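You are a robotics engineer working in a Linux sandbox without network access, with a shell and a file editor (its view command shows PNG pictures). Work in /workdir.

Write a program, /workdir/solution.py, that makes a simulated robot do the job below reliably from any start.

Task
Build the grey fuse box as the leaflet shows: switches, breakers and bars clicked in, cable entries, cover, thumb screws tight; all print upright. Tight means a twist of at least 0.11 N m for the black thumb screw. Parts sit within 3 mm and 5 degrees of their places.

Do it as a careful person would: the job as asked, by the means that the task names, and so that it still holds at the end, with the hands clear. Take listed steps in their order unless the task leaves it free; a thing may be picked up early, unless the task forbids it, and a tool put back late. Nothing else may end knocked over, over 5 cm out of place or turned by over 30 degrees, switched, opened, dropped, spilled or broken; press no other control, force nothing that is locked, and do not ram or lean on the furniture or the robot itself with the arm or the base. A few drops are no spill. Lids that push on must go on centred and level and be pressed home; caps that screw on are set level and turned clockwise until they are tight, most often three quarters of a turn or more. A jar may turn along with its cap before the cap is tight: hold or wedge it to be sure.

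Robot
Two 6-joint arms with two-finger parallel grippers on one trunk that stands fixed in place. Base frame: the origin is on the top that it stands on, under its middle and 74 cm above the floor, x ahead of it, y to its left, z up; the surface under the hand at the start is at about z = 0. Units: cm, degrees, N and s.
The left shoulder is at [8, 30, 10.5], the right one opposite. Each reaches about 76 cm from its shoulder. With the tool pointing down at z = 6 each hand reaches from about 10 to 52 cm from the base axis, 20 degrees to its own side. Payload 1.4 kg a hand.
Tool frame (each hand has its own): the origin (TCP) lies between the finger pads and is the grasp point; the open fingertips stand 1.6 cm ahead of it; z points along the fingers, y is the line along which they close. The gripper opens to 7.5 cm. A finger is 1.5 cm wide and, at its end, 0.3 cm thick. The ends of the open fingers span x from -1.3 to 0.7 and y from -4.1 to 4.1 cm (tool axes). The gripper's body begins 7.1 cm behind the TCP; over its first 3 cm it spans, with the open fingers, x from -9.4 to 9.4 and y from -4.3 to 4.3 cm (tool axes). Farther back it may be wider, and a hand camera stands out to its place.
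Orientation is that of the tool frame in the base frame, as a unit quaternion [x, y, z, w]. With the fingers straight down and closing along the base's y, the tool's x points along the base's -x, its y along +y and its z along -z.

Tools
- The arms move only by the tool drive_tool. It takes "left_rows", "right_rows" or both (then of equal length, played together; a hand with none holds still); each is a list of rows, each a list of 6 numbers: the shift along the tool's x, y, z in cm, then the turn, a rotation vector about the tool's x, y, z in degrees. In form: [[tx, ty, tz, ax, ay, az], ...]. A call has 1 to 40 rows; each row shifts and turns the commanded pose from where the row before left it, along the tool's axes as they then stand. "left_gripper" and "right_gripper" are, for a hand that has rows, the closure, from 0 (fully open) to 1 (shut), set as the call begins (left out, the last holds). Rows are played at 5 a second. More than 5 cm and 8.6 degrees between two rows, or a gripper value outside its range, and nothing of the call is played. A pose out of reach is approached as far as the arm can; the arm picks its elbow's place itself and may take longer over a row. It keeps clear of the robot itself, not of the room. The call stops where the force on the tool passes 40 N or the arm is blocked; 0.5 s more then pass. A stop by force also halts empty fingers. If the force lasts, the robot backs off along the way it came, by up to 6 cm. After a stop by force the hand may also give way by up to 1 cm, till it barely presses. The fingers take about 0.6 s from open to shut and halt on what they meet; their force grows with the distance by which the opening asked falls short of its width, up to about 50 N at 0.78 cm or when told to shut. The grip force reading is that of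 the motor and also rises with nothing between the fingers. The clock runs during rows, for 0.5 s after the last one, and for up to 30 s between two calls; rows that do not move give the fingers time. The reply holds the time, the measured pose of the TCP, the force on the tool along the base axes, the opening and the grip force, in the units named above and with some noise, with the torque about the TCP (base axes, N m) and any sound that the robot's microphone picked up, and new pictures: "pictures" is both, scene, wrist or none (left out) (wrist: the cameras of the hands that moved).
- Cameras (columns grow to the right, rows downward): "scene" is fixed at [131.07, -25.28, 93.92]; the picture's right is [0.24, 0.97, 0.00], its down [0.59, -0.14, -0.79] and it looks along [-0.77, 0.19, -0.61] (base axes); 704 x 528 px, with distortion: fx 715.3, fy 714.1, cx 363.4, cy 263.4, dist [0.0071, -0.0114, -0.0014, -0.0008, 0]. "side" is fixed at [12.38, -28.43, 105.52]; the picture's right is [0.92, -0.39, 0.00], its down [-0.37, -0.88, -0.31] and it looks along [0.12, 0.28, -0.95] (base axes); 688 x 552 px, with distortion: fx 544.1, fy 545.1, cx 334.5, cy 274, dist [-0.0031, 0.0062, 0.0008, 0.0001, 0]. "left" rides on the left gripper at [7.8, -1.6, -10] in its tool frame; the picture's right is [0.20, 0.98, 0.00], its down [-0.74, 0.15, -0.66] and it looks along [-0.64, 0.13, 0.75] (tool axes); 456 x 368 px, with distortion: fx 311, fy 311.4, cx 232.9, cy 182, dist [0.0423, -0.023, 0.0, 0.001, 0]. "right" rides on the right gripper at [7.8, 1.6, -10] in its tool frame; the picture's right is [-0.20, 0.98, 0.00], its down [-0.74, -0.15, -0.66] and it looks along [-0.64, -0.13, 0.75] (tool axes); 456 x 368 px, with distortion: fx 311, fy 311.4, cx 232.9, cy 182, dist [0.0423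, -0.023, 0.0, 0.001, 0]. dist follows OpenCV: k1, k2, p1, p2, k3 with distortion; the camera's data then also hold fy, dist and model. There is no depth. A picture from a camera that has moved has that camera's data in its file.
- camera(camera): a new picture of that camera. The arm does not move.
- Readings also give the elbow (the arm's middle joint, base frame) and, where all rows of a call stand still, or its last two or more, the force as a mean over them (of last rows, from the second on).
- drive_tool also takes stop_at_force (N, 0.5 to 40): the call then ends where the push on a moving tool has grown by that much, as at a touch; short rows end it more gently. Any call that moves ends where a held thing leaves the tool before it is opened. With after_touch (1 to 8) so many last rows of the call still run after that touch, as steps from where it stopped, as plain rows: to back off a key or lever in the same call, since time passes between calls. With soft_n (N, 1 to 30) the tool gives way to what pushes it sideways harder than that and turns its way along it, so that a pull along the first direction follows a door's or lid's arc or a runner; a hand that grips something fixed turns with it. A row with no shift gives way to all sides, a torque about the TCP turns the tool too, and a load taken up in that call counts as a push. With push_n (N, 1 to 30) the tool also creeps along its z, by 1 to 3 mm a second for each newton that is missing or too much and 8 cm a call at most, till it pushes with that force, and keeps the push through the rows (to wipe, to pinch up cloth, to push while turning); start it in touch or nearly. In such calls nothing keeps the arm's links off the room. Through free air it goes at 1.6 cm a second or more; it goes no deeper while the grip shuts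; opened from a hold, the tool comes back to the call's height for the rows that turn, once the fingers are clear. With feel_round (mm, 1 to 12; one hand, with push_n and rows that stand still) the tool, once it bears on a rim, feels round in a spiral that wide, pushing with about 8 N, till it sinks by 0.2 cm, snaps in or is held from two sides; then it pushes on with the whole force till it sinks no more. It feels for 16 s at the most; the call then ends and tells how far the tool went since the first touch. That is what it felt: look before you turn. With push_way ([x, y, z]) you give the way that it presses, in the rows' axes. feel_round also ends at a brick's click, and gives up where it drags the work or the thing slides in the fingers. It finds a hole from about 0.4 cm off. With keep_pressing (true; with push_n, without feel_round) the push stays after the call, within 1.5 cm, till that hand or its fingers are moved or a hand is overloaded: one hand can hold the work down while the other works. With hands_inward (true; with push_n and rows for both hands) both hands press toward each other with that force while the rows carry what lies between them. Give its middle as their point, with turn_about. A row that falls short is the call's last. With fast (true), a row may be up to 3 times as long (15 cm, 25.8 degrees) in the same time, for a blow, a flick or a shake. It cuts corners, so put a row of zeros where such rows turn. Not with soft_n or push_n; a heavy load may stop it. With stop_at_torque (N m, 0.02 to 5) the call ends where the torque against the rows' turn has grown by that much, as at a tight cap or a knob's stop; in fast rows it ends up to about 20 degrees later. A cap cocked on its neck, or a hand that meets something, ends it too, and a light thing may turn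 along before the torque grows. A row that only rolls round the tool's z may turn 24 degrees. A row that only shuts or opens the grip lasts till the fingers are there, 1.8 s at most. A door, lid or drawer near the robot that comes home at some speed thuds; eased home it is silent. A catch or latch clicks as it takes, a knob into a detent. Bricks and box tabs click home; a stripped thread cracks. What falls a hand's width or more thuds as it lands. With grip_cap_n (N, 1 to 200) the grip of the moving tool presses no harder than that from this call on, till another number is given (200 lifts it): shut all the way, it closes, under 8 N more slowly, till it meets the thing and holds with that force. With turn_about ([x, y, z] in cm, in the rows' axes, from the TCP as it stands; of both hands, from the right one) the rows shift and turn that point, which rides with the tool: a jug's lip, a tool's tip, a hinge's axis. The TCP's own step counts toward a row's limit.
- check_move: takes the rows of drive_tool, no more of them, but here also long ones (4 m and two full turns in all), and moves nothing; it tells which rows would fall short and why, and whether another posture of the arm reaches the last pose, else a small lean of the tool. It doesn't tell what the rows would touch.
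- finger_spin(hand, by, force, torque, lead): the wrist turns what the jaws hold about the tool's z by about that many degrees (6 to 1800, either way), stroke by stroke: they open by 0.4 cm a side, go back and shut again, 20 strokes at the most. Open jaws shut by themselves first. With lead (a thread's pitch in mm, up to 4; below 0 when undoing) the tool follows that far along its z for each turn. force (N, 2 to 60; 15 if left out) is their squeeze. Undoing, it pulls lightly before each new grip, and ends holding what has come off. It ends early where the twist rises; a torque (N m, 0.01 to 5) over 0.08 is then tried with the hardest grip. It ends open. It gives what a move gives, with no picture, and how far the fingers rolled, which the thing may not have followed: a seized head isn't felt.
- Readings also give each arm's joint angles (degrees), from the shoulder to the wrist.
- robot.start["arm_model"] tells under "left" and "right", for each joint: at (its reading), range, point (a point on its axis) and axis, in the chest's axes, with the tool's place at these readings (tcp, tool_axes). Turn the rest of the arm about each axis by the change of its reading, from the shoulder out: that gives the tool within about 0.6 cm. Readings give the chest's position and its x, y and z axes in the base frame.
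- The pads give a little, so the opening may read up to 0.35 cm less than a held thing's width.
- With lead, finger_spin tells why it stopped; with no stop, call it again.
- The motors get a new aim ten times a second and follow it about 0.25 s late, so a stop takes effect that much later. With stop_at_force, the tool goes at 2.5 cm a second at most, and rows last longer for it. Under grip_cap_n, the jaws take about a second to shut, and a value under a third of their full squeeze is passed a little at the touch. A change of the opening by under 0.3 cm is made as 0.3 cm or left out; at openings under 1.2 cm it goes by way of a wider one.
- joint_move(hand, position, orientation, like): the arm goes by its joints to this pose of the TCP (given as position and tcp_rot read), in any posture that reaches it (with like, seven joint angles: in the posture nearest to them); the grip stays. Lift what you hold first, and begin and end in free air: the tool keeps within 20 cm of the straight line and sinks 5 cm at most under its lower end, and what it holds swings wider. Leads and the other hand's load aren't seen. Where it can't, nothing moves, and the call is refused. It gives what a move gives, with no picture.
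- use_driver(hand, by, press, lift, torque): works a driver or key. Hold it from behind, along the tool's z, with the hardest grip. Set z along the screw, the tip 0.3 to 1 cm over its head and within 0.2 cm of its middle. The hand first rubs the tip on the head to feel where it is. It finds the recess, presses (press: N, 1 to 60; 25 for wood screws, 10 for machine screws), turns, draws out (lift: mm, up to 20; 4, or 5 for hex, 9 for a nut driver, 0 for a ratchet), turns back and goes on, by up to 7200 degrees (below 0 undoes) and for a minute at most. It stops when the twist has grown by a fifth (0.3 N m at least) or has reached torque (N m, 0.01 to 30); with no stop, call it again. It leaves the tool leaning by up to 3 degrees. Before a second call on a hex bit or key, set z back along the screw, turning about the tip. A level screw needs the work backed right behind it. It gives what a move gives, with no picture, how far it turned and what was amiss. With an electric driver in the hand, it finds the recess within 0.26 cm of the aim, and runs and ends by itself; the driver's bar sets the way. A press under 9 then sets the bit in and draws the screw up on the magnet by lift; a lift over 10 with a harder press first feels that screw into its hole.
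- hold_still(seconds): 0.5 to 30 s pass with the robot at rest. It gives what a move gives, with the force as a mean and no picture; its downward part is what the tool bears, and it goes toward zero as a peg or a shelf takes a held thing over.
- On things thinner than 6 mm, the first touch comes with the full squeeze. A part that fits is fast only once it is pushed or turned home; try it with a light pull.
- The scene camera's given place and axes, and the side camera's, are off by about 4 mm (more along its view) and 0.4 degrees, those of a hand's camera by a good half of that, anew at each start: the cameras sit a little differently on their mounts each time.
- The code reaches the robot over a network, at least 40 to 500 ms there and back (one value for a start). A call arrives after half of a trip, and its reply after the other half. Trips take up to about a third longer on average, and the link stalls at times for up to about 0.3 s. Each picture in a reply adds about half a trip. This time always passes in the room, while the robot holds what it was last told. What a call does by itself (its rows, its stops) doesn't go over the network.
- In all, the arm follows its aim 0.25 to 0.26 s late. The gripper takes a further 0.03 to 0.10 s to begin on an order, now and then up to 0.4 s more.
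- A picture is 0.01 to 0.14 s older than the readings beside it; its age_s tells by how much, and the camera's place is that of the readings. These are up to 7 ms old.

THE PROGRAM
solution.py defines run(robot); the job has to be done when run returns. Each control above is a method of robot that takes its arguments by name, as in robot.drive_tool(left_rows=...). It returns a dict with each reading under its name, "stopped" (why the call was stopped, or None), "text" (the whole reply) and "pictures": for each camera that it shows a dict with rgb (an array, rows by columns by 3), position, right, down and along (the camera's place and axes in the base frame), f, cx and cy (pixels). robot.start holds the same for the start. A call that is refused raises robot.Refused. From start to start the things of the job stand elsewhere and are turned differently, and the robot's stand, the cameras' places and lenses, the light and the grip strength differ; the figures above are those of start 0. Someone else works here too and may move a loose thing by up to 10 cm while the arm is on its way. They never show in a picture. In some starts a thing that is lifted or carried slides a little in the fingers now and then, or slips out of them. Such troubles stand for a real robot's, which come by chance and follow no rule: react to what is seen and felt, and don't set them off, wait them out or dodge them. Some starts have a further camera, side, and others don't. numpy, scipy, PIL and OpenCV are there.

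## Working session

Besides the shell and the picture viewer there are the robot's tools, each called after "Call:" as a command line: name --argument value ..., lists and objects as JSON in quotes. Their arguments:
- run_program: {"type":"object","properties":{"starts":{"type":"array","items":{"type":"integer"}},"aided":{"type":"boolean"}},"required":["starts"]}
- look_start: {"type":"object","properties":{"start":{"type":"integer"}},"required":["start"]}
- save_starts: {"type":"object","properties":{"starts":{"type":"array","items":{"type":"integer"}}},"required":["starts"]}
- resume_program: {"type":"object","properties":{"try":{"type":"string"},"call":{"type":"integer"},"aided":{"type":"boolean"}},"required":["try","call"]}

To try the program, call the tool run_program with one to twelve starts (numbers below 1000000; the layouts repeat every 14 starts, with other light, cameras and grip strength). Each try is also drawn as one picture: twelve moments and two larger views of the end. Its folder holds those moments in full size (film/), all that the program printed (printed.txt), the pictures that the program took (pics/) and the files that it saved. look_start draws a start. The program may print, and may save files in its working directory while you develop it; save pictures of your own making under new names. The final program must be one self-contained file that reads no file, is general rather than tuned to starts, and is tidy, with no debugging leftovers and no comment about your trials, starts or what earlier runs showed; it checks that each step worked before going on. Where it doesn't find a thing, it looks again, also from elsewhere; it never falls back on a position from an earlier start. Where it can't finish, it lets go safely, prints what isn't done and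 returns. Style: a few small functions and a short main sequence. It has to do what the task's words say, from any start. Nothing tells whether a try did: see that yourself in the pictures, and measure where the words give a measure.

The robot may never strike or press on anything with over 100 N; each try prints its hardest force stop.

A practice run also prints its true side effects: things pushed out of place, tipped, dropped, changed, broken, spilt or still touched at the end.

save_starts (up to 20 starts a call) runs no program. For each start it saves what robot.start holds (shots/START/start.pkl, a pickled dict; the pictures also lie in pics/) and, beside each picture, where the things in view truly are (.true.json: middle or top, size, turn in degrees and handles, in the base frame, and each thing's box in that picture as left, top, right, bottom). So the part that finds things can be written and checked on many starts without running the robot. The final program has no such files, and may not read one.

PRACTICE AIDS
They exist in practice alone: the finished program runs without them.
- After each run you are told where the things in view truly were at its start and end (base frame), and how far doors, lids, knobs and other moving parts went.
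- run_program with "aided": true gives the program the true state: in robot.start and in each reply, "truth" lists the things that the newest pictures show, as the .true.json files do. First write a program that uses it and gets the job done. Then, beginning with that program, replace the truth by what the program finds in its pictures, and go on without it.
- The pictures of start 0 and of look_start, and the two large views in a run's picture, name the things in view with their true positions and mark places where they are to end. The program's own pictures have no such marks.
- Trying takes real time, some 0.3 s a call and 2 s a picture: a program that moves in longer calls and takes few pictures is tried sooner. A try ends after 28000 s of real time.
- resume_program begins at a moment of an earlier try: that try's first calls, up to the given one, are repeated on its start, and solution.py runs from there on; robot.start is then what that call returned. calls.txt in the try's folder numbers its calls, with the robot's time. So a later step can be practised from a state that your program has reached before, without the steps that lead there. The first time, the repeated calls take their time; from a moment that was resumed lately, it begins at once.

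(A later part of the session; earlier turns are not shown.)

View /workdir/v/m.png

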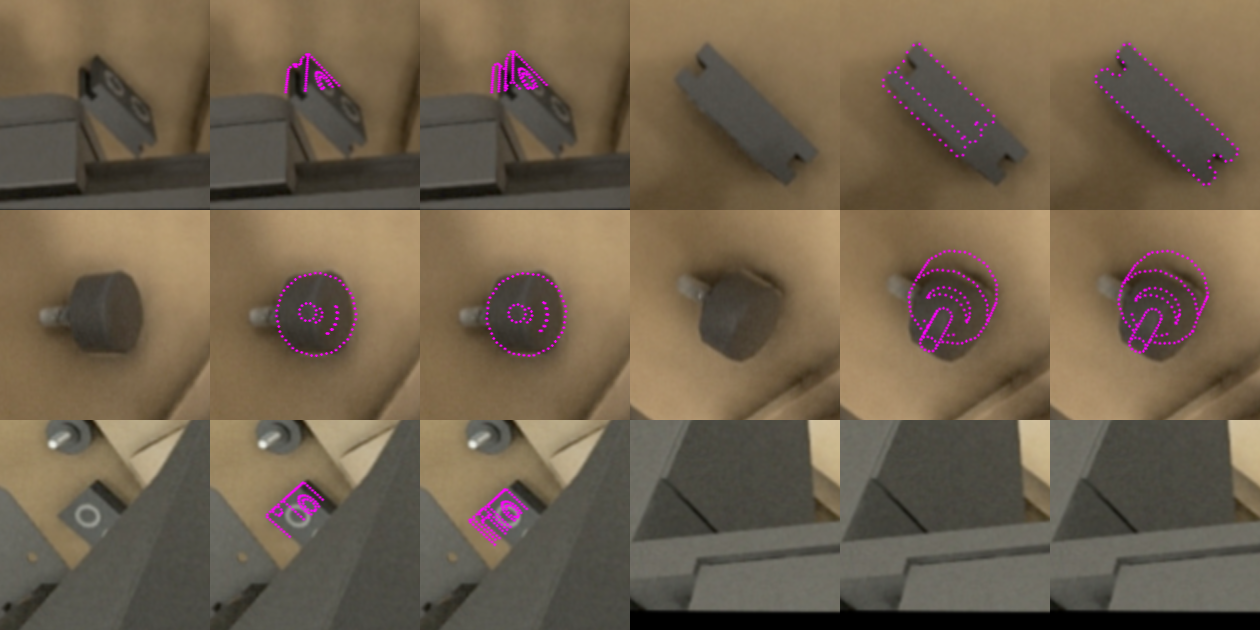

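```bash
cd /workdir; ls; wc -l src/*.py dev/*.py
```

```text
dev
pics
runs
shots
solution.py
src
start0
v
   111 src/a_geo.py
    77 src/b_shape.py
   191 src/c_view.py
   120 src/d_kit.py
   150 src/e_room.py
   116 src/f_arm.py
   243 src/g_bench.py
   124 src/h_plan.py
   262 src/i_job.py
    24 dev/ba0.py
    20 dev/cal.py
  1394 dev/core.py
    15 dev/crops.py
    21 dev/data.py
    13 dev/det.py
     8 dev/detshow.py
    31 dev/detview.py
    64 dev/dv.py
    29 dev/exp1.py
    21 dev/exp2.py
     7 dev/exp3.py
    59 dev/exp4.py
    26 dev/exset.py
    11 dev/exview.py
    18 dev/fake.py
    41 dev/fitbox.py
    20 dev/fitfing.py
    48 dev/fitparts.py
    44 dev/kin.py
     9 dev/lay.py
    10 dev/lay2.py
   117 dev/models0.py
    16 dev/mont.py
    66 dev/mv.py
    30 dev/oldviews.py
    19 dev/pl.py
    13 dev/pole.py
    16 dev/reach.py
    96 dev/rig.py
    15 dev/show.py
    10 dev/sight.py
    27 dev/stats.py
     9 dev/stiff.py
     5 dev/sub.py
    14 dev/t.py
   162 dev/vis0.py
    12 dev/zoom.py
  3954 total
```

```bash
cd /workdir; cat src/a_geo.py src/b_shape.py src/c_view.py
```

```text
"""Builds the kitchen fuse box with two arms and their hand cameras.

Units are cm, degrees and N; poses are 4x4 matrices. Every part is a small solid model that is
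fitted to the edges in the hand pictures. Sightings of the box calibrate the arms as they work.
"""
import enum
import functools
import itertools
from types import SimpleNamespace

import cv2
import numpy as np
from scipy.linalg import block_diag
from scipy.optimize import least_squares
from scipy.sparse import coo_matrix, csgraph
from scipy.spatial import ConvexHull
from scipy.spatial.transform import Rotation


class Trouble(Exception):
    """A step did not work."""


# ---------------------------------------------------------------- poses and arm geometry

X, Y, Z = np.eye(3)
SHOULDER = {"left": np.array([6, 30, 10.5]), "right": np.array([6, -30, 10.5])}
UPPER_ARM, FOREARM, WRIST, ELBOW_BEND = 26.41, 25.22, 7.46, 13.82
WRIST_TO_TCP = np.array([4.39, 0, 16.6])
JOINT_MIN = np.array([-148, -88, 2, -88, -88, -118])
JOINT_MAX = np.array([148, 118, 175, 88, 88, 118])
STIFFNESS = np.radians([8000, 8000, 8000, 1000, 1000, 1000])  # N cm per degree
OPENING = 7.5


def turn(axis, angle=1):
    """Rotation matrices for one angle or an array of angles about an axis."""
    vector = np.multiply.outer(angle, np.asarray(axis, float))
    return Rotation.from_rotvec(vector.reshape(-1, 3), degrees=True).as_matrix().reshape(vector.shape + (3,))


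def angles(rotation):
    return Rotation.from_matrix(rotation).as_rotvec(degrees=True)


def pose(rotation=np.eye(3), place=(0, 0, 0)):
    out = np.zeros(np.broadcast_shapes(np.shape(rotation)[:-2], np.shape(place)[:-1]) + (4, 4))
    out[..., :3, :3], out[..., :3, 3], out[..., 3, 3] = rotation, place, 1
    return out


def shift(x=0, y=0, z=0):
    return pose(place=(x, y, z))


inv = np.linalg.inv
norm = functools.partial(np.linalg.norm, axis=-1)


def carry(frame, points):
    """Points given in a frame (or in each of many frames), seen from outside it."""
    moved = np.atleast_2d(points) @ np.swapaxes(frame[..., :3, :3], -1, -2) + frame[..., None, :3, 3]
    return moved if np.ndim(points) > 1 else moved[..., 0, :]


def twist(frame):
    return np.concatenate([frame[..., :3, 3], angles(frame[..., :3, :3])], -1)


def unit(angle):
    """Direction in the arm's plane, so many degrees outward from straight up."""
    angle = np.radians(angle)
    return np.stack([np.sin(angle), 0 * angle, np.cos(angle)], -1)


def links(shoulder, q):
    """Elbow point, wrist frame and tool frame for joint angles q."""
    base = pose(turn(Z, q[..., 0]), shoulder)
    pitch = q[..., 1:4].sum(-1)
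    elbow = 2 * X + UPPER_ARM * unit(q[..., 1])
    centre = elbow + FOREARM * unit(q[..., 1] + q[..., 2] - ELBOW_BEND) + WRIST * unit(pitch)
    wrist = base @ pose(turn(Y, pitch), centre)
    tool = wrist @ pose(turn(X, q[..., 4]) @ turn(Z, q[..., 5])) @ pose(place=WRIST_TO_TCP)
    return (base @ pose(place=elbow))[..., :3, 3], wrist, tool


def forward(shoulder, q):
    return links(shoulder, q)[2]


def joints(shoulder, tool):
    """Joint angles for tool poses; a pose out of reach gets an elbow angle outside its range."""
    axes = tool[..., :3, :3]
    x, y, z = np.moveaxis(tool[..., :3, 3] - axes @ WRIST_TO_TCP - shoulder, -1, 0)
    heading = np.arctan2(y, x)
    cos, sin = np.cos(heading)[..., None], np.sin(heading)[..., None]
    out, across = cos * axes[..., 0, :] + sin * axes[..., 1, :], cos * axes[..., 1, :] - sin * axes[..., 0, :]
    pitch = np.arctan2(out[..., 2], axes[..., 2, 2]) % (2 * np.pi)
    reach, rise = np.hypot(x, y) - 2 - WRIST * np.sin(pitch), z - WRIST * np.cos(pitch)
    bend = np.arccos(np.clip((reach ** 2 + rise ** 2 - UPPER_ARM ** 2 - FOREARM ** 2) / (2 * UPPER_ARM * FOREARM), -1, 1))
    lean = np.arctan2(reach, rise) - np.arctan2(FOREARM * np.sin(bend), UPPER_ARM + FOREARM * np.cos(bend))
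    elbow = np.where(bend > 0.1, bend + np.radians(ELBOW_BEND), -1)
    return np.degrees(np.stack([heading, lean, elbow, pitch - lean - elbow, -np.arcsin(across[..., 2].clip(-1, 1)),
                                np.arctan2(across[..., 0], across[..., 1])], -1))


def slack(q):
    """Degrees left to the nearest joint limit."""
    return np.minimum(q - JOINT_MIN, JOINT_MAX - q).min(-1)


# ---------------------------------------------------------------- solid models

def block(x0, x1, y0, y1, z0, z1):
    return np.array(list(itertools.product((x0, x1), (y0, y1), (z0, z1))), float)


def slab(half_x, half_y, z0, z1, x=0, y=0):
    return block(x - half_x, x + half_x, y - half_y, y + half_y, z0, z1)


def drum(radius, z0, z1, x=0, y=0, sides=12):
    ring = carry(pose(turn(Z, np.arange(sides) * 360 / sides)), radius * X * 2 / (1 + np.cos(np.pi / sides)))
    return np.r_[ring + (x, y, z0), ring + (x, y, z1)]


def prism(axis, start, end, profile):
    return np.array([np.insert(corner, axis, at) for at in (start, end) for corner in np.array(profile, float)])


class Shape:
    """Convex solids with a colour each: their face planes, and points along their edges."""

    def __init__(self, solids, spacing=0.3):
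        self.solids = solids
        planes, self.first, colours, self.edges = [], [], [], []
        for number, (corners, colour) in enumerate(solids):
            hull = ConvexHull(corners)
            same = np.abs(hull.equations[:, None] - hull.equations).max(2) < 1e-5
            kept, face = np.unique(same.argmax(1), return_inverse=True)
            face += len(planes)
            self.first.append(len(planes))
            planes += list(hull.equations[kept])
            colours += [colour] * len(kept)
            for (one, corner), other in np.ndenumerate(hull.neighbors):
                if face[one] < face[other]:
                    a, b = np.delete(hull.simplices[one], corner)
                    count = max(1, round(norm(corners[a] - corners[b]) / spacing))
                    self.edges += [(number, a, b, (k + 0.5) / count, face[one], face[other]) for k in range(count)]
        self.planes, self.colours = np.array(planes), np.array(colours, float)
        self.faces = np.array([edge[4:] for edge in self.edges])
        self.points, self.tangents = self.edge_points(solids)
        self.corners = np.concatenate([corners for corners, _ in solids])
        self.centre = (self.corners.min(0) + self.corners.max(0)) / 2
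        self.radius = norm(self.corners - self.centre).max()

    def edge_points(self, solids):
        a, b = (np.array([solids[edge[0]][0][edge[end]] for edge in self.edges]) for end in (1, 2))
        return a + (b - a) * [[edge[3]] for edge in self.edges], (b - a) / norm(b - a)[:, None]

    def distance(self, points):
        """How far points lie outside the shape (a lower bound; negative inside)."""
        heights = points @ self.planes[:, :3].T + self.planes[:, 3]
        return np.maximum.reduceat(heights, self.first, axis=-1).min(-1)


def cast(items, origins, rays):
    """First hits of rays on (shape, pose) items: distance, normal, colour and item number."""
    depth, owner = np.full(len(rays), np.inf), np.full(len(rays), -1)
    normal, colour = np.zeros((2, len(rays), 3))
    for number, (shape, place) in enumerate(items):
        near = np.flatnonzero(norm(np.cross(carry(place, shape.centre) - origins, rays)) < shape.radius * norm(rays))
        if not len(near):
            continue
        normals = (place[:3, :3] @ shape.planes[:, :3].T).astype(np.float32)
        start = origins if origins.ndim == 1 else origins[near]
        slope = rays[near].astype(np.float32) @ normals + np.float32(1e-9)
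        cross = ((place[:3, 3] - start) @ normals - shape.planes[:, 3]).astype(np.float32) / slope
        enter = np.where(slope < 0, cross, -np.inf)
        inside = np.maximum.reduceat(enter, shape.first, axis=1)
        outside = np.minimum.reduceat(np.where(slope > 0, cross, np.inf), shape.first, axis=1)
        hit = np.where((inside <= outside) & (inside > 0), inside, np.inf).min(1)
        closer = hit < depth[near]
        face, near = (enter[closer] == hit[closer, None]).argmax(1), near[closer]
        depth[near], normal[near], colour[near], owner[near] = hit[closer], normals.T[face], shape.colours[face], number
    return depth, normal, colour, owner


# ---------------------------------------------------------------- fitting models to pictures

WOOD, BRASS, ZINC = (175, 140, 95), (210, 150, 40), (145, 145, 140)
Hue = enum.IntEnum("Hue", "WOOD PALE DARK BLUE GREEN YELLOW RED")
OPPONENT = np.array([[0.33, 0.34, 0.33], [1, 0, -1], [-0.7, 1.4, -0.7]], np.float32)


def tones(rgb):
    """Brightness, red against blue and green against both, on a log scale."""
    return np.log(np.asarray(rgb, np.float32) + 25) @ OPPONENT.T


def hues(tone):
    """Names tones by the nearest of the kit's colours; brightness counts from that of the wood."""
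    light, warm, green = np.moveaxis(tone, -1, 0)
    rules = (warm < -np.maximum(0.2, green), (green < -0.15) & (warm > 0.3), warm > 0.62, green > 0.35, warm > 0.17, light < -0.15)
    return np.select(rules, (Hue.BLUE, Hue.RED, Hue.YELLOW, Hue.GREEN, Hue.WOOD, Hue.DARK), Hue.PALE)


def hue_of(colour):
    return hues(tones(colour) - (tones(WOOD)[0], 0, 0))


def painted(outlines, size):
    mask = np.zeros(size[::-1], np.uint8)
    for spots in outlines:
        cv2.fillConvexPoly(mask, cv2.convexHull(np.int32(4 * spots)), 1, shift=2)
    return mask


class View:
    """An undistorted picture of a hand camera, with the state of the arm that took it."""

    def __init__(self, picture, arm):
        self.focal, self.middle = np.array([picture["f"], picture["fy"]]), np.array([picture["cx"], picture["cy"]])
        lens = np.r_[np.c_[np.diag(self.focal), self.middle], [Z]]
        rgb = cv2.undistort(np.ascontiguousarray(picture["rgb"]), lens, np.array(picture["dist"], float))
        self.rgb = cv2.GaussianBlur(rgb.astype(np.float32), (0, 0), 0.5)
        self.size = np.array(rgb.shape[1::-1])
        self.arm, self.reading, self.width = arm, arm.reading, arm.width
        self.aim()
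        self.fingers = self.silhouette([self.hand])

    def aim(self):
        """Places the camera by the arm's present calibration."""
        self.tool = forward(self.arm.shoulder, self.reading + self.arm.offsets)
        self.camera = self.tool @ self.arm.mount
        self.eye, self.hand = self.camera[:3, 3], (hand_shape(self.width, 0.12), self.tool)

    def pixels(self, points):
        local = (points - self.eye) @ self.camera[:3, :3]
        return local[..., :2] / np.maximum(local[..., 2:], 0.1) * self.focal + self.middle

    def rays(self, pixels):
        flat = (pixels - self.middle) / self.focal
        return np.concatenate([flat, np.ones_like(flat[..., :1])], -1) @ self.camera[:3, :3].T

    def depth(self, points):
        return (points - self.eye) @ self.camera[:3, 2]

    def at_height(self, pixels, height):
        rays = self.rays(pixels)
        return self.eye + rays * ((height - self.eye[2]) / np.minimum(rays[..., 2:], -0.01))

    def inside(self, pixels, border=4):
        return ((pixels > border) & (pixels < self.size - 1 - border)).all(-1)

    def shows(self, item):
        """The share of an item that is in the picture and clear of the fingers."""
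        spots = self.pixels(carry(item[1], item[0].points))
        x, y = spots[self.inside(spots)].astype(int).T
        return (self.fingers[y, x] == 0).sum() / len(spots)

    def silhouette(self, items):
        return painted([self.pixels(carry(place, corners)) for shape, place in items for corners, _ in shape.solids], self.size)

    def render(self, items, pixels):
        return cast(items, self.eye, self.rays(pixels))

    def tone(self):
        """Tones with the colour cast taken out by the grey fingers, and brightness against that of the wood."""
        tone = tones(cv2.GaussianBlur(self.rgb, (0, 0), 0.8))
        tone -= np.median(tone[cv2.erode(self.fingers, np.ones((21, 21))) > 0], 0)
        wood = (self.fingers == 0) & (tone[..., 1] > 0.2) & (tone[..., 1] < 0.5)
        tone[..., 0] -= np.median(tone[wood, 0]) if wood.mean() > 0.03 else 0.6
        return tone

    def hue(self):
        return hues(self.tone).astype(np.uint8)

    def hue_votes(self, item, others):
        """For each hue: how many pixels of an item do have it, and how many should. Shiny metal has no vote."""
        shape, place = item
        corners = np.clip(self.pixels(carry(place, shape.corners)), 3, self.size - 4)
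        grid = np.stack(np.meshgrid(*np.linspace(corners.min(0), corners.max(0), 36).T), -1).reshape(-1, 2).round()
        _, normal, colour, owner = self.render([item, self.hand] + others, grid)
        own = (owner == 0) & (colour != BRASS).any(1) & (colour != ZINC).any(1)
        (x, y), hue, upward = grid[own].astype(int).T, hue_of(colour[own]), normal[own, 2] > 0.7
        seen, light = self.hue[y, x], self.tone[y, x, 0]
        shaded = (hue != Hue.DARK) & ~upward & (light < -0.15) & (seen <= Hue.DARK)
        shining = (hue == Hue.DARK) & (seen == Hue.PALE) & (light < 0.1) | (hue == Hue.YELLOW) & (light > 0.45)
        return np.array([np.bincount(hue, weights, 8) for weights in ((seen == hue) | shaded | shining, None)])

    def outline(self, item, others):
        """The edge points of an item that should show, with their normals and steps in tone."""
        shape, place = item
        points = carry(place, shape.points)
        at = self.pixels(points)
        facing = shape.planes @ np.r_[carry(inv(place), self.eye), 1] > 0
        index = np.flatnonzero(facing[shape.faces].any(1) & self.inside(at))
        points, at = points[index], at[index]
        away = self.depth(points)
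        along = self.pixels(points + 0.01 * shape.tangents[index] @ place[:3, :3].T) - at
        across = along[:, ::-1] * (-1, 1) / (norm(along)[:, None] + 1e-9)
        sides = self.render([item] + others, np.r_[at - 0.3 * across, at + 0.3 * across])
        depth, normal, colour, owner = (value.reshape(2, len(at), *value.shape[1:]) for value in sides)
        lit = colour * np.interp(normal[..., 2:], (-1, 0, 1), (0.45, 0.55, 1))
        tone = tones(np.where(owner[..., None] < 0, WOOD, lit))
        behind = np.clip(depth - away, -9, 9)
        shown = (np.abs(behind) < 0.25).any(0) & (behind > -0.4).all(0) & (norm(along) * away > 0.002 * self.focal[0])
        real = (np.abs(tone[1] - tone[0]).max(1) > 0.12) | ((normal[0] * normal[1]).sum(1) < 0.8) | (behind.max(0) > 0.5)
        keep = shown & real
        return index[keep], at[keep], across[keep], (tone[1] - tone[0])[keep]

    def find_edges(self, item, others, reach):
        """Edge points of an item, their normals, where along these the picture's edges lie, the trust in each, and how clear it should be."""
        index, at, across, step = self.outline(item, others)
        if not len(index):
            return item[0].points[index], across, *np.zeros((3, 0))
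        offsets = np.arange(-reach - 1.5, reach + 1.51, 0.5)
        line = at[:, None] + offsets[:, None] * across[:, None]
        rgb = sum(cv2.remap(self.rgb, (line + k * (across[:, None, ::-1] * (1, -1))).astype(np.float32), None,
                            cv2.INTER_LINEAR, borderMode=cv2.BORDER_REPLICATE) for k in (-1.2, 0, 1.2)) / 3
        slope = (rgb[:, 6:] - rgb[:, :-6]) / (rgb.mean(1, keepdims=True) + 25) @ OPPONENT.T
        signed = (np.abs(step) > (0.3, 0.25, 0.25))[:, None]
        strength = np.where(signed, slope * np.sign(step)[:, None], 0.6 * np.abs(slope)).sum(2)
        before, here, after, offsets = strength[:, :-2], strength[:, 1:-1], strength[:, 2:], offsets[4:-4]
        merit = ((here >= before) & (here > after) & (here > 0)) * here / (np.abs(here) + 0.15) * np.exp(-0.5 * (offsets / reach) ** 2)
        best = np.arange(len(at)), merit.argmax(1)
        fine = (before[best] - after[best]) / np.minimum(before[best] - 2 * here[best] + after[best], -1e-6)
        found = (at * across).sum(1) + offsets[best[1]] + 0.25 * fine.clip(-1, 1)
        trust = (merit[best] > 0) * np.clip((here[best] - 0.04) / 0.2, 0, 1)
        return item[0].points[index], across, found, trust, np.clip(np.abs(step).max(1) / 0.6, 0.5, 1) ** 2

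    def leverage(self, points, across, pivot):
        """Pixels that edge points move across their edges per cm of shift and per degree of turn."""
        local = (points - self.eye) @ self.camera[:3, :3]
        pull = np.c_[across, -(across * local[:, :2]).sum(1) / local[:, 2]] * self.focal[0] / local[:, 2:]
        pull = pull @ self.camera[:3, :3].T
        return np.c_[pull, np.radians(np.cross(points - pivot, pull))]


def fit(views, item, others, spread, reaches=(8, 5, 3, 2), axes=np.eye(3), prior=None):
    """Fits an item's pose to the edges in some views; gives its pose in each, and the share of edges confirmed.

    spread holds the prior's three shifts and three turns along the given axes. Since the arms are not exact,
    the item may lie a little elsewhere in all views but the last."""
    shape, place = item
    prior = place if prior is None else prior
    scale = np.kron(np.eye(2), axes.T) / np.array(spread)[:, None]
    stiffness = 4 * block_diag(scale.T @ scale, np.eye(3 * len(views) - 3) / 0.25 ** 2)
    slips = np.zeros((len(views), 3))
    for reach in reaches:
        edges = [view.find_edges((shape, pose(place=slip) @ place), others + [view.hand] * (view.hand[0] is not shape), reach)
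                 for view, slip in zip(views, slips)]
        trust, clear = np.concatenate([edge[3:] for edge in edges], 1)
        if len(trust) < 12:
            return pose(place=slips) @ place, 0.0
        for _ in range(3):
            pivot, rows, miss = carry(place, shape.centre), [], []
            for view, slip, own, (points, across, found, *_) in zip(views, slips, np.eye(len(views)), edges):
                points = carry(place, points) + slip
                lever = view.leverage(points, across, pivot)
                rows.append(np.c_[lever, np.kron(own[:-1], lever[:, :3])])
                miss.append(found - (view.pixels(points) * across).sum(1))
            rows, miss = np.concatenate(rows), np.concatenate(miss)
            weighted = rows.T * (trust / (1 + (miss / (0.25 * reach)) ** 2) ** 2)
            back = np.r_[carry(prior, shape.centre) - pivot, angles(prior[:3, :3] @ place[:3, :3].T), -slips[:-1].ravel()]
            move = np.linalg.solve(weighted @ rows + stiffness, weighted @ miss + stiffness @ back)
            place = pose(turn(move[3:6]), pivot + move[:3]) @ pose(place=-pivot) @ place
            slips[:-1] += move[6:].reshape(-1, 3)
    return pose(place=slips) @ place, float(np.average(trust * (np.abs(miss) < 1.2), weights=clear))


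def hue_agreement(views, shape, places, others):
    """The mean over an item's hues of the share that does show; small patches count almost like large ones."""
    good, total = sum(view.hue_votes((shape, place), others) for view, place in zip(views, places))
    return float(np.average(good / (total + 1e-9), weights=np.minimum(total, 0.1 * total.sum()) + 1e-9))
```

```bash
cd /workdir; cat src/d_kit.py src/e_room.py src/f_arm.py
```

```text
# ---------------------------------------------------------------- the kit
# Every model has its origin in the middle of its underside; print reads along +x with +y up.

GREY, WHITE, STEEL, BLACK = (190, 188, 180), (235, 230, 215), (225, 225, 225), (45, 45, 45)
BLUE, GREEN, YELLOW, RED = (50, 100, 200), (45, 135, 55), (230, 185, 35), (200, 40, 40)
BOARD_TOP = 1.2
POSTS = ((-9.5, -7), (9.5, 7))
SOCKETS = {BLUE: -5.8, GREEN: 2.8}


def box_solids():
    solids = [(slab(11.2, 9.2, 0, 0.4), GREY), (block(-11.5, 11.5, 9.2, 9.5, 0, 3.6), GREY),
              (block(-2.2, 2.2, -9.5, -9.2, 0, 3.6), GREY), (slab(10, 1.75, 1.3, 1.4), STEEL)]
    solids += [(slab(0.7, 0.25, 1.35, 1.41, 2.5 * k), (90, 85, 80)) for k in range(-3, 4)]
    for s, post in zip((-1, 1), POSTS):
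        stop = [(s * 8.16, 1.4), (s * 9, 1.4), (s * 9, 3.7), (s * 8.45, 3.7), (s * 8.16, 3.3)]
        solids += [(block(s * 11.5, s * 11.2, -9.2, 9.2, 0, 3.6), GREY), (block(s * 5.8, s * 11.5, -9.5, -9.2, 0, 3.6), GREY),
                   (block(s * 2.2, s * 5.8, -9.5, -9.2, 0, 0.8), GREY), (prism(1, -2, 2, stop), (100, 100, 100)),
                   (drum(0.8, 0.4, 6, *post), GREY), (drum(0.3, 5.9, 6.01, *post, sides=8), BLACK)]
        for colour, x in SOCKETS.items():
            solids += [(slab(3.85, 0.13, 0.4, 0.86, x, 6.7 + s * 0.93), colour), (slab(0.13, 0.8, 0.4, 0.86, x + s * 3.72, 6.7), colour)]
    return solids


def cover_solids():
    sign = prism(2, 2.6, 2.71, [(-1.45, -8.7), (1.45, -8.7), (0, -6.05)])
    solids = [(slab(4.5, 0.5, 2.7, 4.25, 0, -4.6), WHITE), (sign, (150, 120, 25))]
    for s, post in zip((-1, 1), POSTS):
        solids += [(block(-11.5, 11.5, s * 2.37, s * 9.5, 2.4, 2.7), WHITE), (block(s * 8.2, s * 11.5, -2.37, 2.37, 2.4, 2.7), WHITE),
                   (block(s * 11.2, s * 11.5, -9.5, 9.5, 0, 2.4), WHITE), (block(-11.2, 11.2, s * 9.2, s * 9.5, 0, 2.4), WHITE),
                   (drum(0.35, 2.6, 2.71, *post, sides=8), BLACK)]
    return solids


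def module_solids(half, colour):
    solids = [(slab(half, 4.2, 0.7, 5.1), GREY), (slab(half, 2.26, 5.1, 6.95), GREY),
              (slab(half - 0.24, 0.36, 6.95, 7.56, 0, -1.1), colour), (slab(half - 0.1, 1.18, 6.85, 6.96, 0, 0.85), colour)]
    for s in (-1, 1):
        solids.append((prism(0, -half, half, [(s * 4.2, 0), (s * 4.2, 0.7), (s * 1.8, 0.7), (s * 1.8, 0.45), (s * 2.13, 0)]), GREY))
        solids += [(drum(0.38, 5, 5.11, x, s * 3.3, 8), (150, 150, 145)) for x in ((-0.9, 0.9) if half > 1 else (0,))]
    return solids


def bar_solids(colour):
    return [(np.r_[slab(3.34, 0.54, 0, 0)[::2], slab(3.5, 0.7, 0.24, 1.8)], colour), (slab(3.3, 0.43, 1.8, 2.58), BRASS)]


def entry_solids():
    solids = [(slab(1.74, 0.22, 0, 2.8), BLACK)]
    for s in (-1, 1):
        solids.append((prism(0, -2.2, 2.2, [(s * 0.7, 0), (s * 0.7, 2.8), (s * 0.22, 2.8), (s * 0.22, 0.4), (s * 0.45, 0)]), BLACK))
        solids += [(drum(radius, s * 0.6, s * depth, x, 1.4)[:, [0, 2, 1]], colour) for x in (-1.02, 1.02)
                   for radius, depth, colour in ((0.72, 0.705, (140, 140, 135)), (0.44, 0.71, BLACK))]
    return solids


def screw_solids():
    return [(drum(1.22, 1.9, 3.1), BLACK), (drum(0.68, 1.5, 1.9), BLACK), (drum(0.24, 0, 1.5), ZINC)]


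@functools.cache
def hand_shape(width, swell=0.0):
    """The gripper in its tool frame; swell fattens the fingers so that they safely hide their own edges."""
    tip, knuckle, root, slide = (1.6, -0.6, 0, 0.28), (-1.1, -3.17, 0.12, 0.76), (-4.76, -6.2, 0.29, 2.29), (-6.2, -9.4, 0.36, 2.36)
    solids = [(block(-9, 0.6, -6, 6, -8, -6.3), BLACK)]
    for s, pair in itertools.product((-1, 1), ((tip, knuckle), (knuckle, root), ((-4.76, -9.4, 0.29, 2.29), slide))):
        corners = [(x, s * (width / 2 + y), z + swell) for z, back, inner, outer in pair
                   for x in (0.59 + swell, back - swell) for y in (inner - swell, outer + 2 * swell)]
        solids.append((np.array(corners), BLACK))
    return Shape(solids)


def tilted(axis, *tilts):
    return turn(axis, np.array(tilts))


class Kind:
    """A sort of part.

    models: its solids in each colour; signs: the hues and attitudes to look for; flip: the axis of a half turn that hardly shows;
    twins: how many turns about z leave it the same; faces: closing axis and extent of what the fingers may pinch;
    rests: attitudes to put it down in; way_in: the point from which it is lowered into its seat;
    forces: the push that seats it, or several for a part that is pressed ever harder till it clicks."""

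    def __init__(self, name, count, models, signs=(), flip=None, twins=1, faces=(), rests=(), way_in=3 * Z, forces=(14, 24, 34), spacing=0.3):
        self.name, self.count, self.signs, self.faces = name, count, signs, faces
        self.rests, self.way_in, self.forces = rests, way_in, forces
        self.shapes = {colour: Shape(solids, spacing) for colour, solids in models.items()}
        self.shape = next(iter(self.shapes.values()))
        middle = pose(place=self.shape.centre)
        self.flips = [pose()] + ([] if flip is None else [middle @ pose(turn(flip, 180)) @ inv(middle)])
        self.twins = pose(turn(Z, np.arange(twins) * 360 / twins))


def module_kind(name, count, half, colours):
    signs = {Hue.PALE: tilted(Y, 90)} | {hue_of(colour).item(): tilted(Y, 0) for colour in colours}
    faces = [(1, slab(half, 2.26, 5.1, 6.95)), (2, slab(half, 1.1, 0.7, 6.96, 0, 0.6))] + [(2, slab(half, 0.9, 0, 5.11, 0, y)) for y in (-3.3, 3.3)]
    return Kind(name, count, {colour: module_solids(half, colour) for colour in colours}, signs, flip=Z,
                faces=faces, rests=tilted(Y, 0, 90, -90), way_in=(1, 0, 3.8))


BOX = Kind("box", 1, {GREY: box_solids()}, spacing=0.4)
COVER = Kind("cover", 1, {WHITE: cover_solids()}, {Hue.PALE: tilted(X, 0)}, flip=Z,
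             faces=[(1, slab(1.5, 0.5, 2.7, 4.25, 0, -4.6))], rests=tilted(X, 0), forces=(14,), spacing=0.4)
SWITCH = module_kind("switch", 2, 1.75, (RED, BLACK))
BREAKER = module_kind("breaker", 5, 0.85, (BLUE, YELLOW))
BAR = Kind("bar", 2, {colour: bar_solids(colour) for colour in SOCKETS}, dict.fromkeys((Hue.BLUE, Hue.GREEN), tilted(X, 0, 90)), twins=2,
           faces=[(0, slab(3.5, 0.7, 0.24, 1.8)), (1, slab(1.5, 0.7, 0.6, 1.8)), (1, slab(1.5, 0.43, 1.8, 2.58)), (2, slab(1.5, 0.43, 0, 2.58))],
           rests=tilted(X, 0, 90, -90), way_in=1.5 * Z, spacing=0.25)
ENTRY = Kind("cable entry", 2, {BLACK: entry_solids()}, {Hue.DARK: np.r_[tilted(X, 0, 90), tilted(Y, 20, 90)]}, flip=X, twins=2,
             faces=[(0, slab(2.2, 0.7, 0, 2.8)), (1, slab(1.5, 0.7, 1, 2.8)), (2, slab(1.5, 0.7, 0, 2.8))],
             rests=tilted(X, 0, 90, -90), way_in=3.7 * Z, forces=(20,), spacing=0.2)
SCREW = Kind("thumb screw", 2, {BLACK: screw_solids()}, {Hue.DARK: tilted(X, 0, 61, 93, 140, 180)}, twins=12,
             faces=[(0, slab(1.2, 0.4, 1.9, 3.1)), (0, slab(0.24, 0.3, 0, 1.5))], rests=tilted(X, 61, 93), way_in=2 * Z, forces=(), spacing=0.15)
HOLES = ((29.8, -10.7), (35.3, -10.7))
BOARD = Shape([(slab(38, 14, -BOARD_TOP, 0), WOOD), (slab(4.7, 2, 0, 1.8, 32.55, -10.7), WOOD)]
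              + [(drum(0.36, 1.7, 1.81, *hole, sides=8), BLACK) for hole in HOLES], 0.6)
STAND = Shape([(drum(radius, 0, height), BLACK) for radius, height in ((5.2, 5), (4.2, 11), (2.5, 60))]
              + [(solid, BLACK) for y in (-30, 30) for solid in (drum(4.3, 0, 16, 6, y), slab(4, 10.3, 0, 1, 6.3, y))], 5)

# ---------------------------------------------------------------- keeping clear

def skin(corners, spacing):
    """Points spread over the surface of a convex solid."""
    cloud = [corners]
    for a, b, c in corners[ConvexHull(corners).simplices]:
        count = int(2 * max(norm(b - a), norm(c - a)) / spacing) + 1
        u, v = np.triu_indices(count + 1)
        cloud.append(a + np.outer(u, b - a) / count + np.outer(count - v, c - a) / count)
    cloud = np.concatenate(cloud)
    return np.r_[corners, cloud[np.unique(np.round(cloud / spacing), axis=0, return_index=True)[1]]]


@functools.cache
def hand_cloud(side, width, spacing=1.0):
    """Surface points of a gripper and its camera; the bulky parts carry a margin."""
    eye = -1.6 if side == "left" else 1.6
    fingers = [skin(corners, spacing * (0.3 if corners[:, 2].max() > 1 else 0.6)) for corners, _ in hand_shape(width).solids[1:]]
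    bulk = (block(-9.6, 1, -4.7, 4.7, -10, -6.2), drum(3.4, -20, -10, -4.4), slab(2.5, 2.3, -13.5, -8.3, 8, eye), block(-3, 7, -2, 2, -14, -11))
    return np.concatenate(fingers + [skin(corners, spacing) for corners in bulk])


NO_LOAD = np.zeros((0, 3))
WRIST_CLOUD = np.r_[skin(drum(3.6, -10.5, 3.5)[:, ::-1], 1.5), skin(slab(4, 4.5, -11, 0), 2.0)]


def arm_cloud(arm, q, width, load=NO_LOAD):
    """Surface points of the wrist, the hand and its load, for one or many sets of joint angles."""
    _, wrist, tool = links(arm.shoulder, q)
    cloud = np.r_[hand_cloud(arm.side, width), load]
    return np.concatenate([carry(tool, cloud), carry(wrist, WRIST_CLOUD)], -2)


def folds_up(arm, q):
    """Whether the hand or its camera comes near the arm's own links."""
    elbow, wrist, tool = links(arm.shoulder, q)
    points = carry(tool, np.array([[8, 0, -11], [0, 0, 0], [-8, 0, -7], [0, 5, -6], [0, -5, -6]]))
    near = False
    for start, end, keep in ((arm.shoulder, elbow, 7.0), (elbow, carry(wrist, -WRIST * Z), 6.0)):
        way, away = (end - start)[..., None, :], points - start[..., None, :]
        share = np.clip((away * way).sum(-1) / norm(way) ** 2, 0, 1)
        near = near | (norm(away - share[..., None] * way).min(-1) < keep)
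    return near


class Relief:
    """A height map of the bench with the given (shape, pose) items on it."""
    CELL, CORNER, SIZE = 0.2, np.array([-20, -70]), np.array([500, 700])
    MARGINS = (0.1, 0.2, 0.4, 0.6, 1.0, 2.0)

    def __init__(self, items, height=0):
        self.height = np.zeros(self.SIZE, np.float32) + height
        for shape, place in items:
            cells, tops = self.stamp(shape, place.round(3).tobytes())
            self.height[cells] = np.maximum(self.height[cells], tops)
        discs = [cv2.getStructuringElement(cv2.MORPH_ELLIPSE, (2 * int(margin / self.CELL + 0.01) + 1,) * 2) for margin in self.MARGINS]
        self.layers = np.array([cv2.dilate(self.height, disc).ravel() + np.float32(margin) for margin, disc in zip(self.MARGINS, discs)])

    @classmethod
    @functools.lru_cache(60)
    def stamp(cls, shape, place):
        place = np.frombuffer(place).reshape(4, 4)
        cells = cls.cells(carry(place, shape.corners))
        window = tuple(slice(low, high + 1) for low, high in zip(cells.min(0), cells.max(0)))
        spots = (np.moveaxis(np.mgrid[window], 0, -1) + 0.5) * cls.CELL + cls.CORNER
        tops = [99 - cast([(shape, place)], np.c_[row, np.full(len(row), 99)], np.tile(-Z, (len(row), 1)))[0] for row in spots]
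        return window, np.float32(tops)

    @classmethod
    def cells(cls, points):
        return np.clip(((points[..., :2] - cls.CORNER) / cls.CELL).astype(int), 0, cls.SIZE - 1)

    def under(self, points):
        cells = self.cells(points)
        return self.height[cells[..., 0], cells[..., 1]]

    def gap(self, points):
        """How far some points are above what lies under them or right beside them."""
        cells = self.cells(points)
        return (points[:, 2] - self.layers[2, cells[:, 0] * self.SIZE[1] + cells[:, 1]]).min() + self.MARGINS[2]

    def room(self, clouds):
        """The widest of the margins that each cloud of points keeps; 0 where it touches."""
        cells = self.cells(clouds)
        index = cells[..., 0] * self.SIZE[1] + cells[..., 1]
        return np.r_[0, self.MARGINS][(self.layers.take(index, 1) < np.float32(clouds[..., 2])).all(-1).sum(0)]


def posture(arm, tool):
    """Joint angles for a tool pose; where the wrist cannot bend so far, the hand leans outward about its tip."""
    axis = np.cross(tool[:3, 3] - arm.shoulder, Z)
    q = joints(arm.shoulder, pose(turn(axis / norm(axis), np.arange(0, 60, 1.5)) @ tool[:3, :3], tool[:3, 3]))
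    spare = slack(q - arm.offsets)
    return np.clip(q[np.minimum(spare, 2).argmax()], JOINT_MIN + arm.offsets, JOINT_MAX + arm.offsets)


def raised(arm, q, height):
    return posture(arm, shift(z=height) @ forward(arm.shoulder, q))


def sweep(arm, start, goal, step=4.0):
    """Postures from start (left out) to goal, each a row's length from the one before."""
    move = twist(inv(forward(arm.shoulder, np.linspace(start, goal, 9)[:-1])) @ forward(arm.shoulder, np.linspace(start, goal, 9)[1:]))
    count = int(8 * max(norm(move[:, :3]).max() / step, norm(move[:, 3:]).max() / 8.2)) + 1
    return np.linspace(start, goal, count + 1)[1:]


def route(arm, start, goal, relief, width, load):
    """A way between two postures that rises just enough to pass over everything."""
    def room(path):
        return (relief.room(arm_cloud(arm, path, width, load)) * ~folds_up(arm, path)).min()

    def ladder(q):
        rungs = [(0, q, 2.0)]
        for height in (2, 4, 6, 9, 12, 16):
            rungs.append((height, raised(arm, q, height), min(rungs[-1][2], room(raised(arm, q, height)[None]))))
        return rungs

    best = 0, None, None
    for up, down in sorted(itertools.product(ladder(start), ladder(goal)), key=lambda pair: pair[0][0] + pair[1][0]):
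        free = room(np.r_[[up[1]], sweep(arm, up[1], down[1], 2.0)])
        merit = free * (down[2] > 0) * (1 if up[2] else 0.04)
        if merit > best[0]:
            best = merit, up, down
        if merit >= 2:
            break
    merit, up, down = best
    if not merit:
        raise Trouble("no clear way for the arm")
    legs = [(start, up[1], 2.5)] * (up[0] > 0) + [(up[1], down[1], 4.0)] + [(down[1], goal, 2.5)] * (down[0] > 0)
    return np.concatenate([sweep(arm, *leg) for leg in legs])


def viewpoints(arm, target, distance, relief, earlier=()):
    """Clear postures from which the hand camera shows a point above the fingers: steeply, and unlike earlier views."""
    heading = np.degrees(np.arctan2(*(target - arm.shoulder)[1::-1]))
    choices = itertools.product(range(-135, 136, 15), range(-30, 61, 6), (-30, -15, 0, 15, 30), (0.85, 1, 1.2), (-0.3, 0, 0.3))
    spin, lean, roll, scale, aside = np.array(list(choices)).T
    axes = turn(Z, heading) @ turn(X, roll) @ turn(Y, 180 - lean) @ turn(Z, spin)
    ray = (axes @ arm.mount[:3, :3] @ (np.outer(aside, X) + (0, -0.25, 1))[..., None])[..., 0]
    ray /= norm(ray)[:, None]
    q = joints(arm.shoulder, pose(axes, target - axes @ arm.mount[:3, 3] - distance * scale[:, None] * ray))
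    cost = np.degrees(np.arccos(-ray[:, 2])) + 0.15 * np.abs(q - arm.q).max(1) + 0.1 * np.abs(roll) + 60 * (np.abs(scale - 1) + np.abs(aside))
    for view in earlier:
        cost += 3 * np.maximum(0, 35 - np.degrees(np.arccos(np.minimum(ray @ (target - view.eye) / norm(target - view.eye), 1))))
    usable = (slack(q - arm.offsets) > 4) & ~folds_up(arm, q)
    for index in np.argsort(cost):
        if usable[index] and relief.room(arm_cloud(arm, q[index], OPENING)) >= 2 and arm.may_take([q[index]]):
            yield q[index]

# ---------------------------------------------------------------- arms

def between(start, goal, step=3.0, sweep=7.0):
    """Poses on the straight way from start (left out) to goal."""
    way, swing = goal[:3, 3] - start[:3, 3], angles(goal[:3, :3] @ start[:3, :3].T)
    count = int(max(norm(way) / step, norm(swing) / sweep)) + 1
    share = np.arange(1, count + 1) / count
    return pose(turn(swing, share) @ start[:3, :3], start[:3, 3] + share[:, None] * way)


HOME = {"left": np.array([20, -25, 105, 70, 0, 0]), "right": np.array([-20, -25, 105, 70, 0, 0])}


class Arm:
    """One arm with its gripper and camera. Its poses are true ones: the readings, corrected by calibration."""

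    def __init__(self, robot, side):
        self.robot, self.side = robot, side
        self.offsets, self.shoulder, self.snapped = np.zeros(6), SHOULDER[side], False
        self.take(robot.start)
        self.first = self.reading
        picture = robot.start["pictures"][side]
        axes = Rotation.from_matrix(np.transpose([picture[key] for key in ("right", "down", "along")])).as_matrix()
        self.mount = inv(self.read) @ pose(axes, picture["position"])
        view = View(picture, self)
        view.hand = hand_shape(self.width), self.read
        (fingers,), _ = fit([view], view.hand, [], (0.3,) * 3 + (0.1,) * 3, (30, 20, 12, 8, 5, 3, 2))
        self.mount = inv(fingers) @ view.camera

    def take(self, reply):
        self.reply, self.snapped = reply, self.snapped or "snap" in reply["text"]
        self.read = pose(Rotation.from_quat(reply[self.side + "_tcp_rot"]).as_matrix(), reply[self.side + "_position"])
        self.reading = joints(SHOULDER[self.side], self.read)
        self.width = round(reply[self.side + "_gripper_width"], 1)
        self.force = np.array(reply[self.side + "_ft_force"])

    def adjust(self, errors):
        """Takes on six joint offsets, and the shift of the tool from its reading at the start."""
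        self.offsets = errors[:6]
        swing = forward(np.zeros(3), self.first + self.offsets) - forward(np.zeros(3), self.first)
        self.shoulder = SHOULDER[self.side] + errors[6:] - swing[:3, 3]

    @property
    def q(self):
        return self.reading + self.offsets

    @property
    def tool(self):
        return forward(self.shoulder, self.q)

    def rows(self, path):
        aims = [self.read] + [forward(SHOULDER[self.side], joints(self.shoulder, at) - self.offsets) for at in path]
        return [twist(inv(a) @ b).tolist() for a, b in zip(aims, aims[1:])]

    def may_take(self, postures):
        """Whether the robot finds some postures clear of its own body."""
        way = np.r_[np.linspace(self.q, HOME[self.side], 4)[1:], np.linspace(HOME[self.side], raised(self, postures[0], 6), 5)[1:], postures]
        return "robot's body" not in self.robot.check_move(**{self.side + "_rows": self.rows(forward(self.shoulder, way))})["text"]

    def play(self, path, opening=None, rest=0, **options):
        """Moves the tool through a list of poses, starting from where it is."""
        rows = self.rows(path) + [[0.0] * 6] * rest
        if opening is not None:
            options[self.side + "_gripper"] = float(np.clip(1 - opening / OPENING, 0, 1))
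        for first in range(0, len(rows), 40):
            self.take(self.robot.drive_tool(**{self.side + "_rows": rows[first:first + 40]}, **options))
            if "left the tool" in self.reply["text"]:
                raise Trouble("a part slipped from the fingers")
            if self.reply["stopped"]:
                break
        return self.reply

    def line(self, goal, step=3.0, **options):
        return self.play(between(self.tool, goal, step), **options)

    def steer(self, goal, within=0.12, give=1.1):
        """Goes to a pose in short steps, each from where the tool has got to; tells whether the way was free.

        Where the joints fall ever farther behind, something is in the way, and the arm eases off."""
        goal, strain = forward(self.shoulder, posture(self, goal)), np.zeros(6)
        for _ in range(len(between(self.tool, goal, 0.8)) + 3):
            aim = between(self.tool, goal, 0.8)[0]
            if "would meet" in self.play([aim])["text"]:
                raise Trouble("the hand is too near the robot's body")
            strain += joints(self.shoulder, aim) - self.q
            eased, miss = forward(self.shoulder, self.q - strain), twist(inv(goal) @ self.tool)
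            if norm(miss[:3]) < within and norm(miss[3:]) < 8 * within:
                break
            if norm((eased - self.tool)[:3, 3]) > give:
                self.line(eased)
                return False
        return True

    def push(self, point, force):
        """Presses straight down at a point, then eases off. Each joint is strained by its own share, so the hand does not tilt."""
        levers = (carry(forward(self.shoulder, self.q + 0.01 * np.eye(6)), carry(inv(self.tool), point)) - point) / np.radians(0.01)
        strain = np.linspace(0, 1.6 * force + 6, 16)[1:, None] * (levers @ -Z) / STIFFNESS
        return self.play(forward(self.shoulder, self.offsets + np.clip(self.reading + strain, JOINT_MIN, JOINT_MAX)), stop_at_force=force)

    def grip(self, opening, **options):
        return self.play([], opening, rest=3, **options)

    def travel(self, goal, relief, load=NO_LOAD, opening=None):
        """Goes to a posture. Fingers that are to narrow do so at the start, fingers that are to open wait for the end."""
        width = self.width if opening is None else min(round(opening, 1), self.width)
        path = forward(self.shoulder, route(self, self.q, goal, relief, width, load))
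        if self.play(path, opening if width < self.width else None)["stopped"]:
            raise Trouble(f"the {self.side} arm was stopped: {self.reply['stopped']}")
        if opening is not None and opening > self.width + 0.15:
            self.grip(opening)

    def look(self):
        reply = self.robot.camera(camera=self.side)
        self.snapped |= "snap" in reply["text"]
        return View(reply["pictures"][self.side], self)
```

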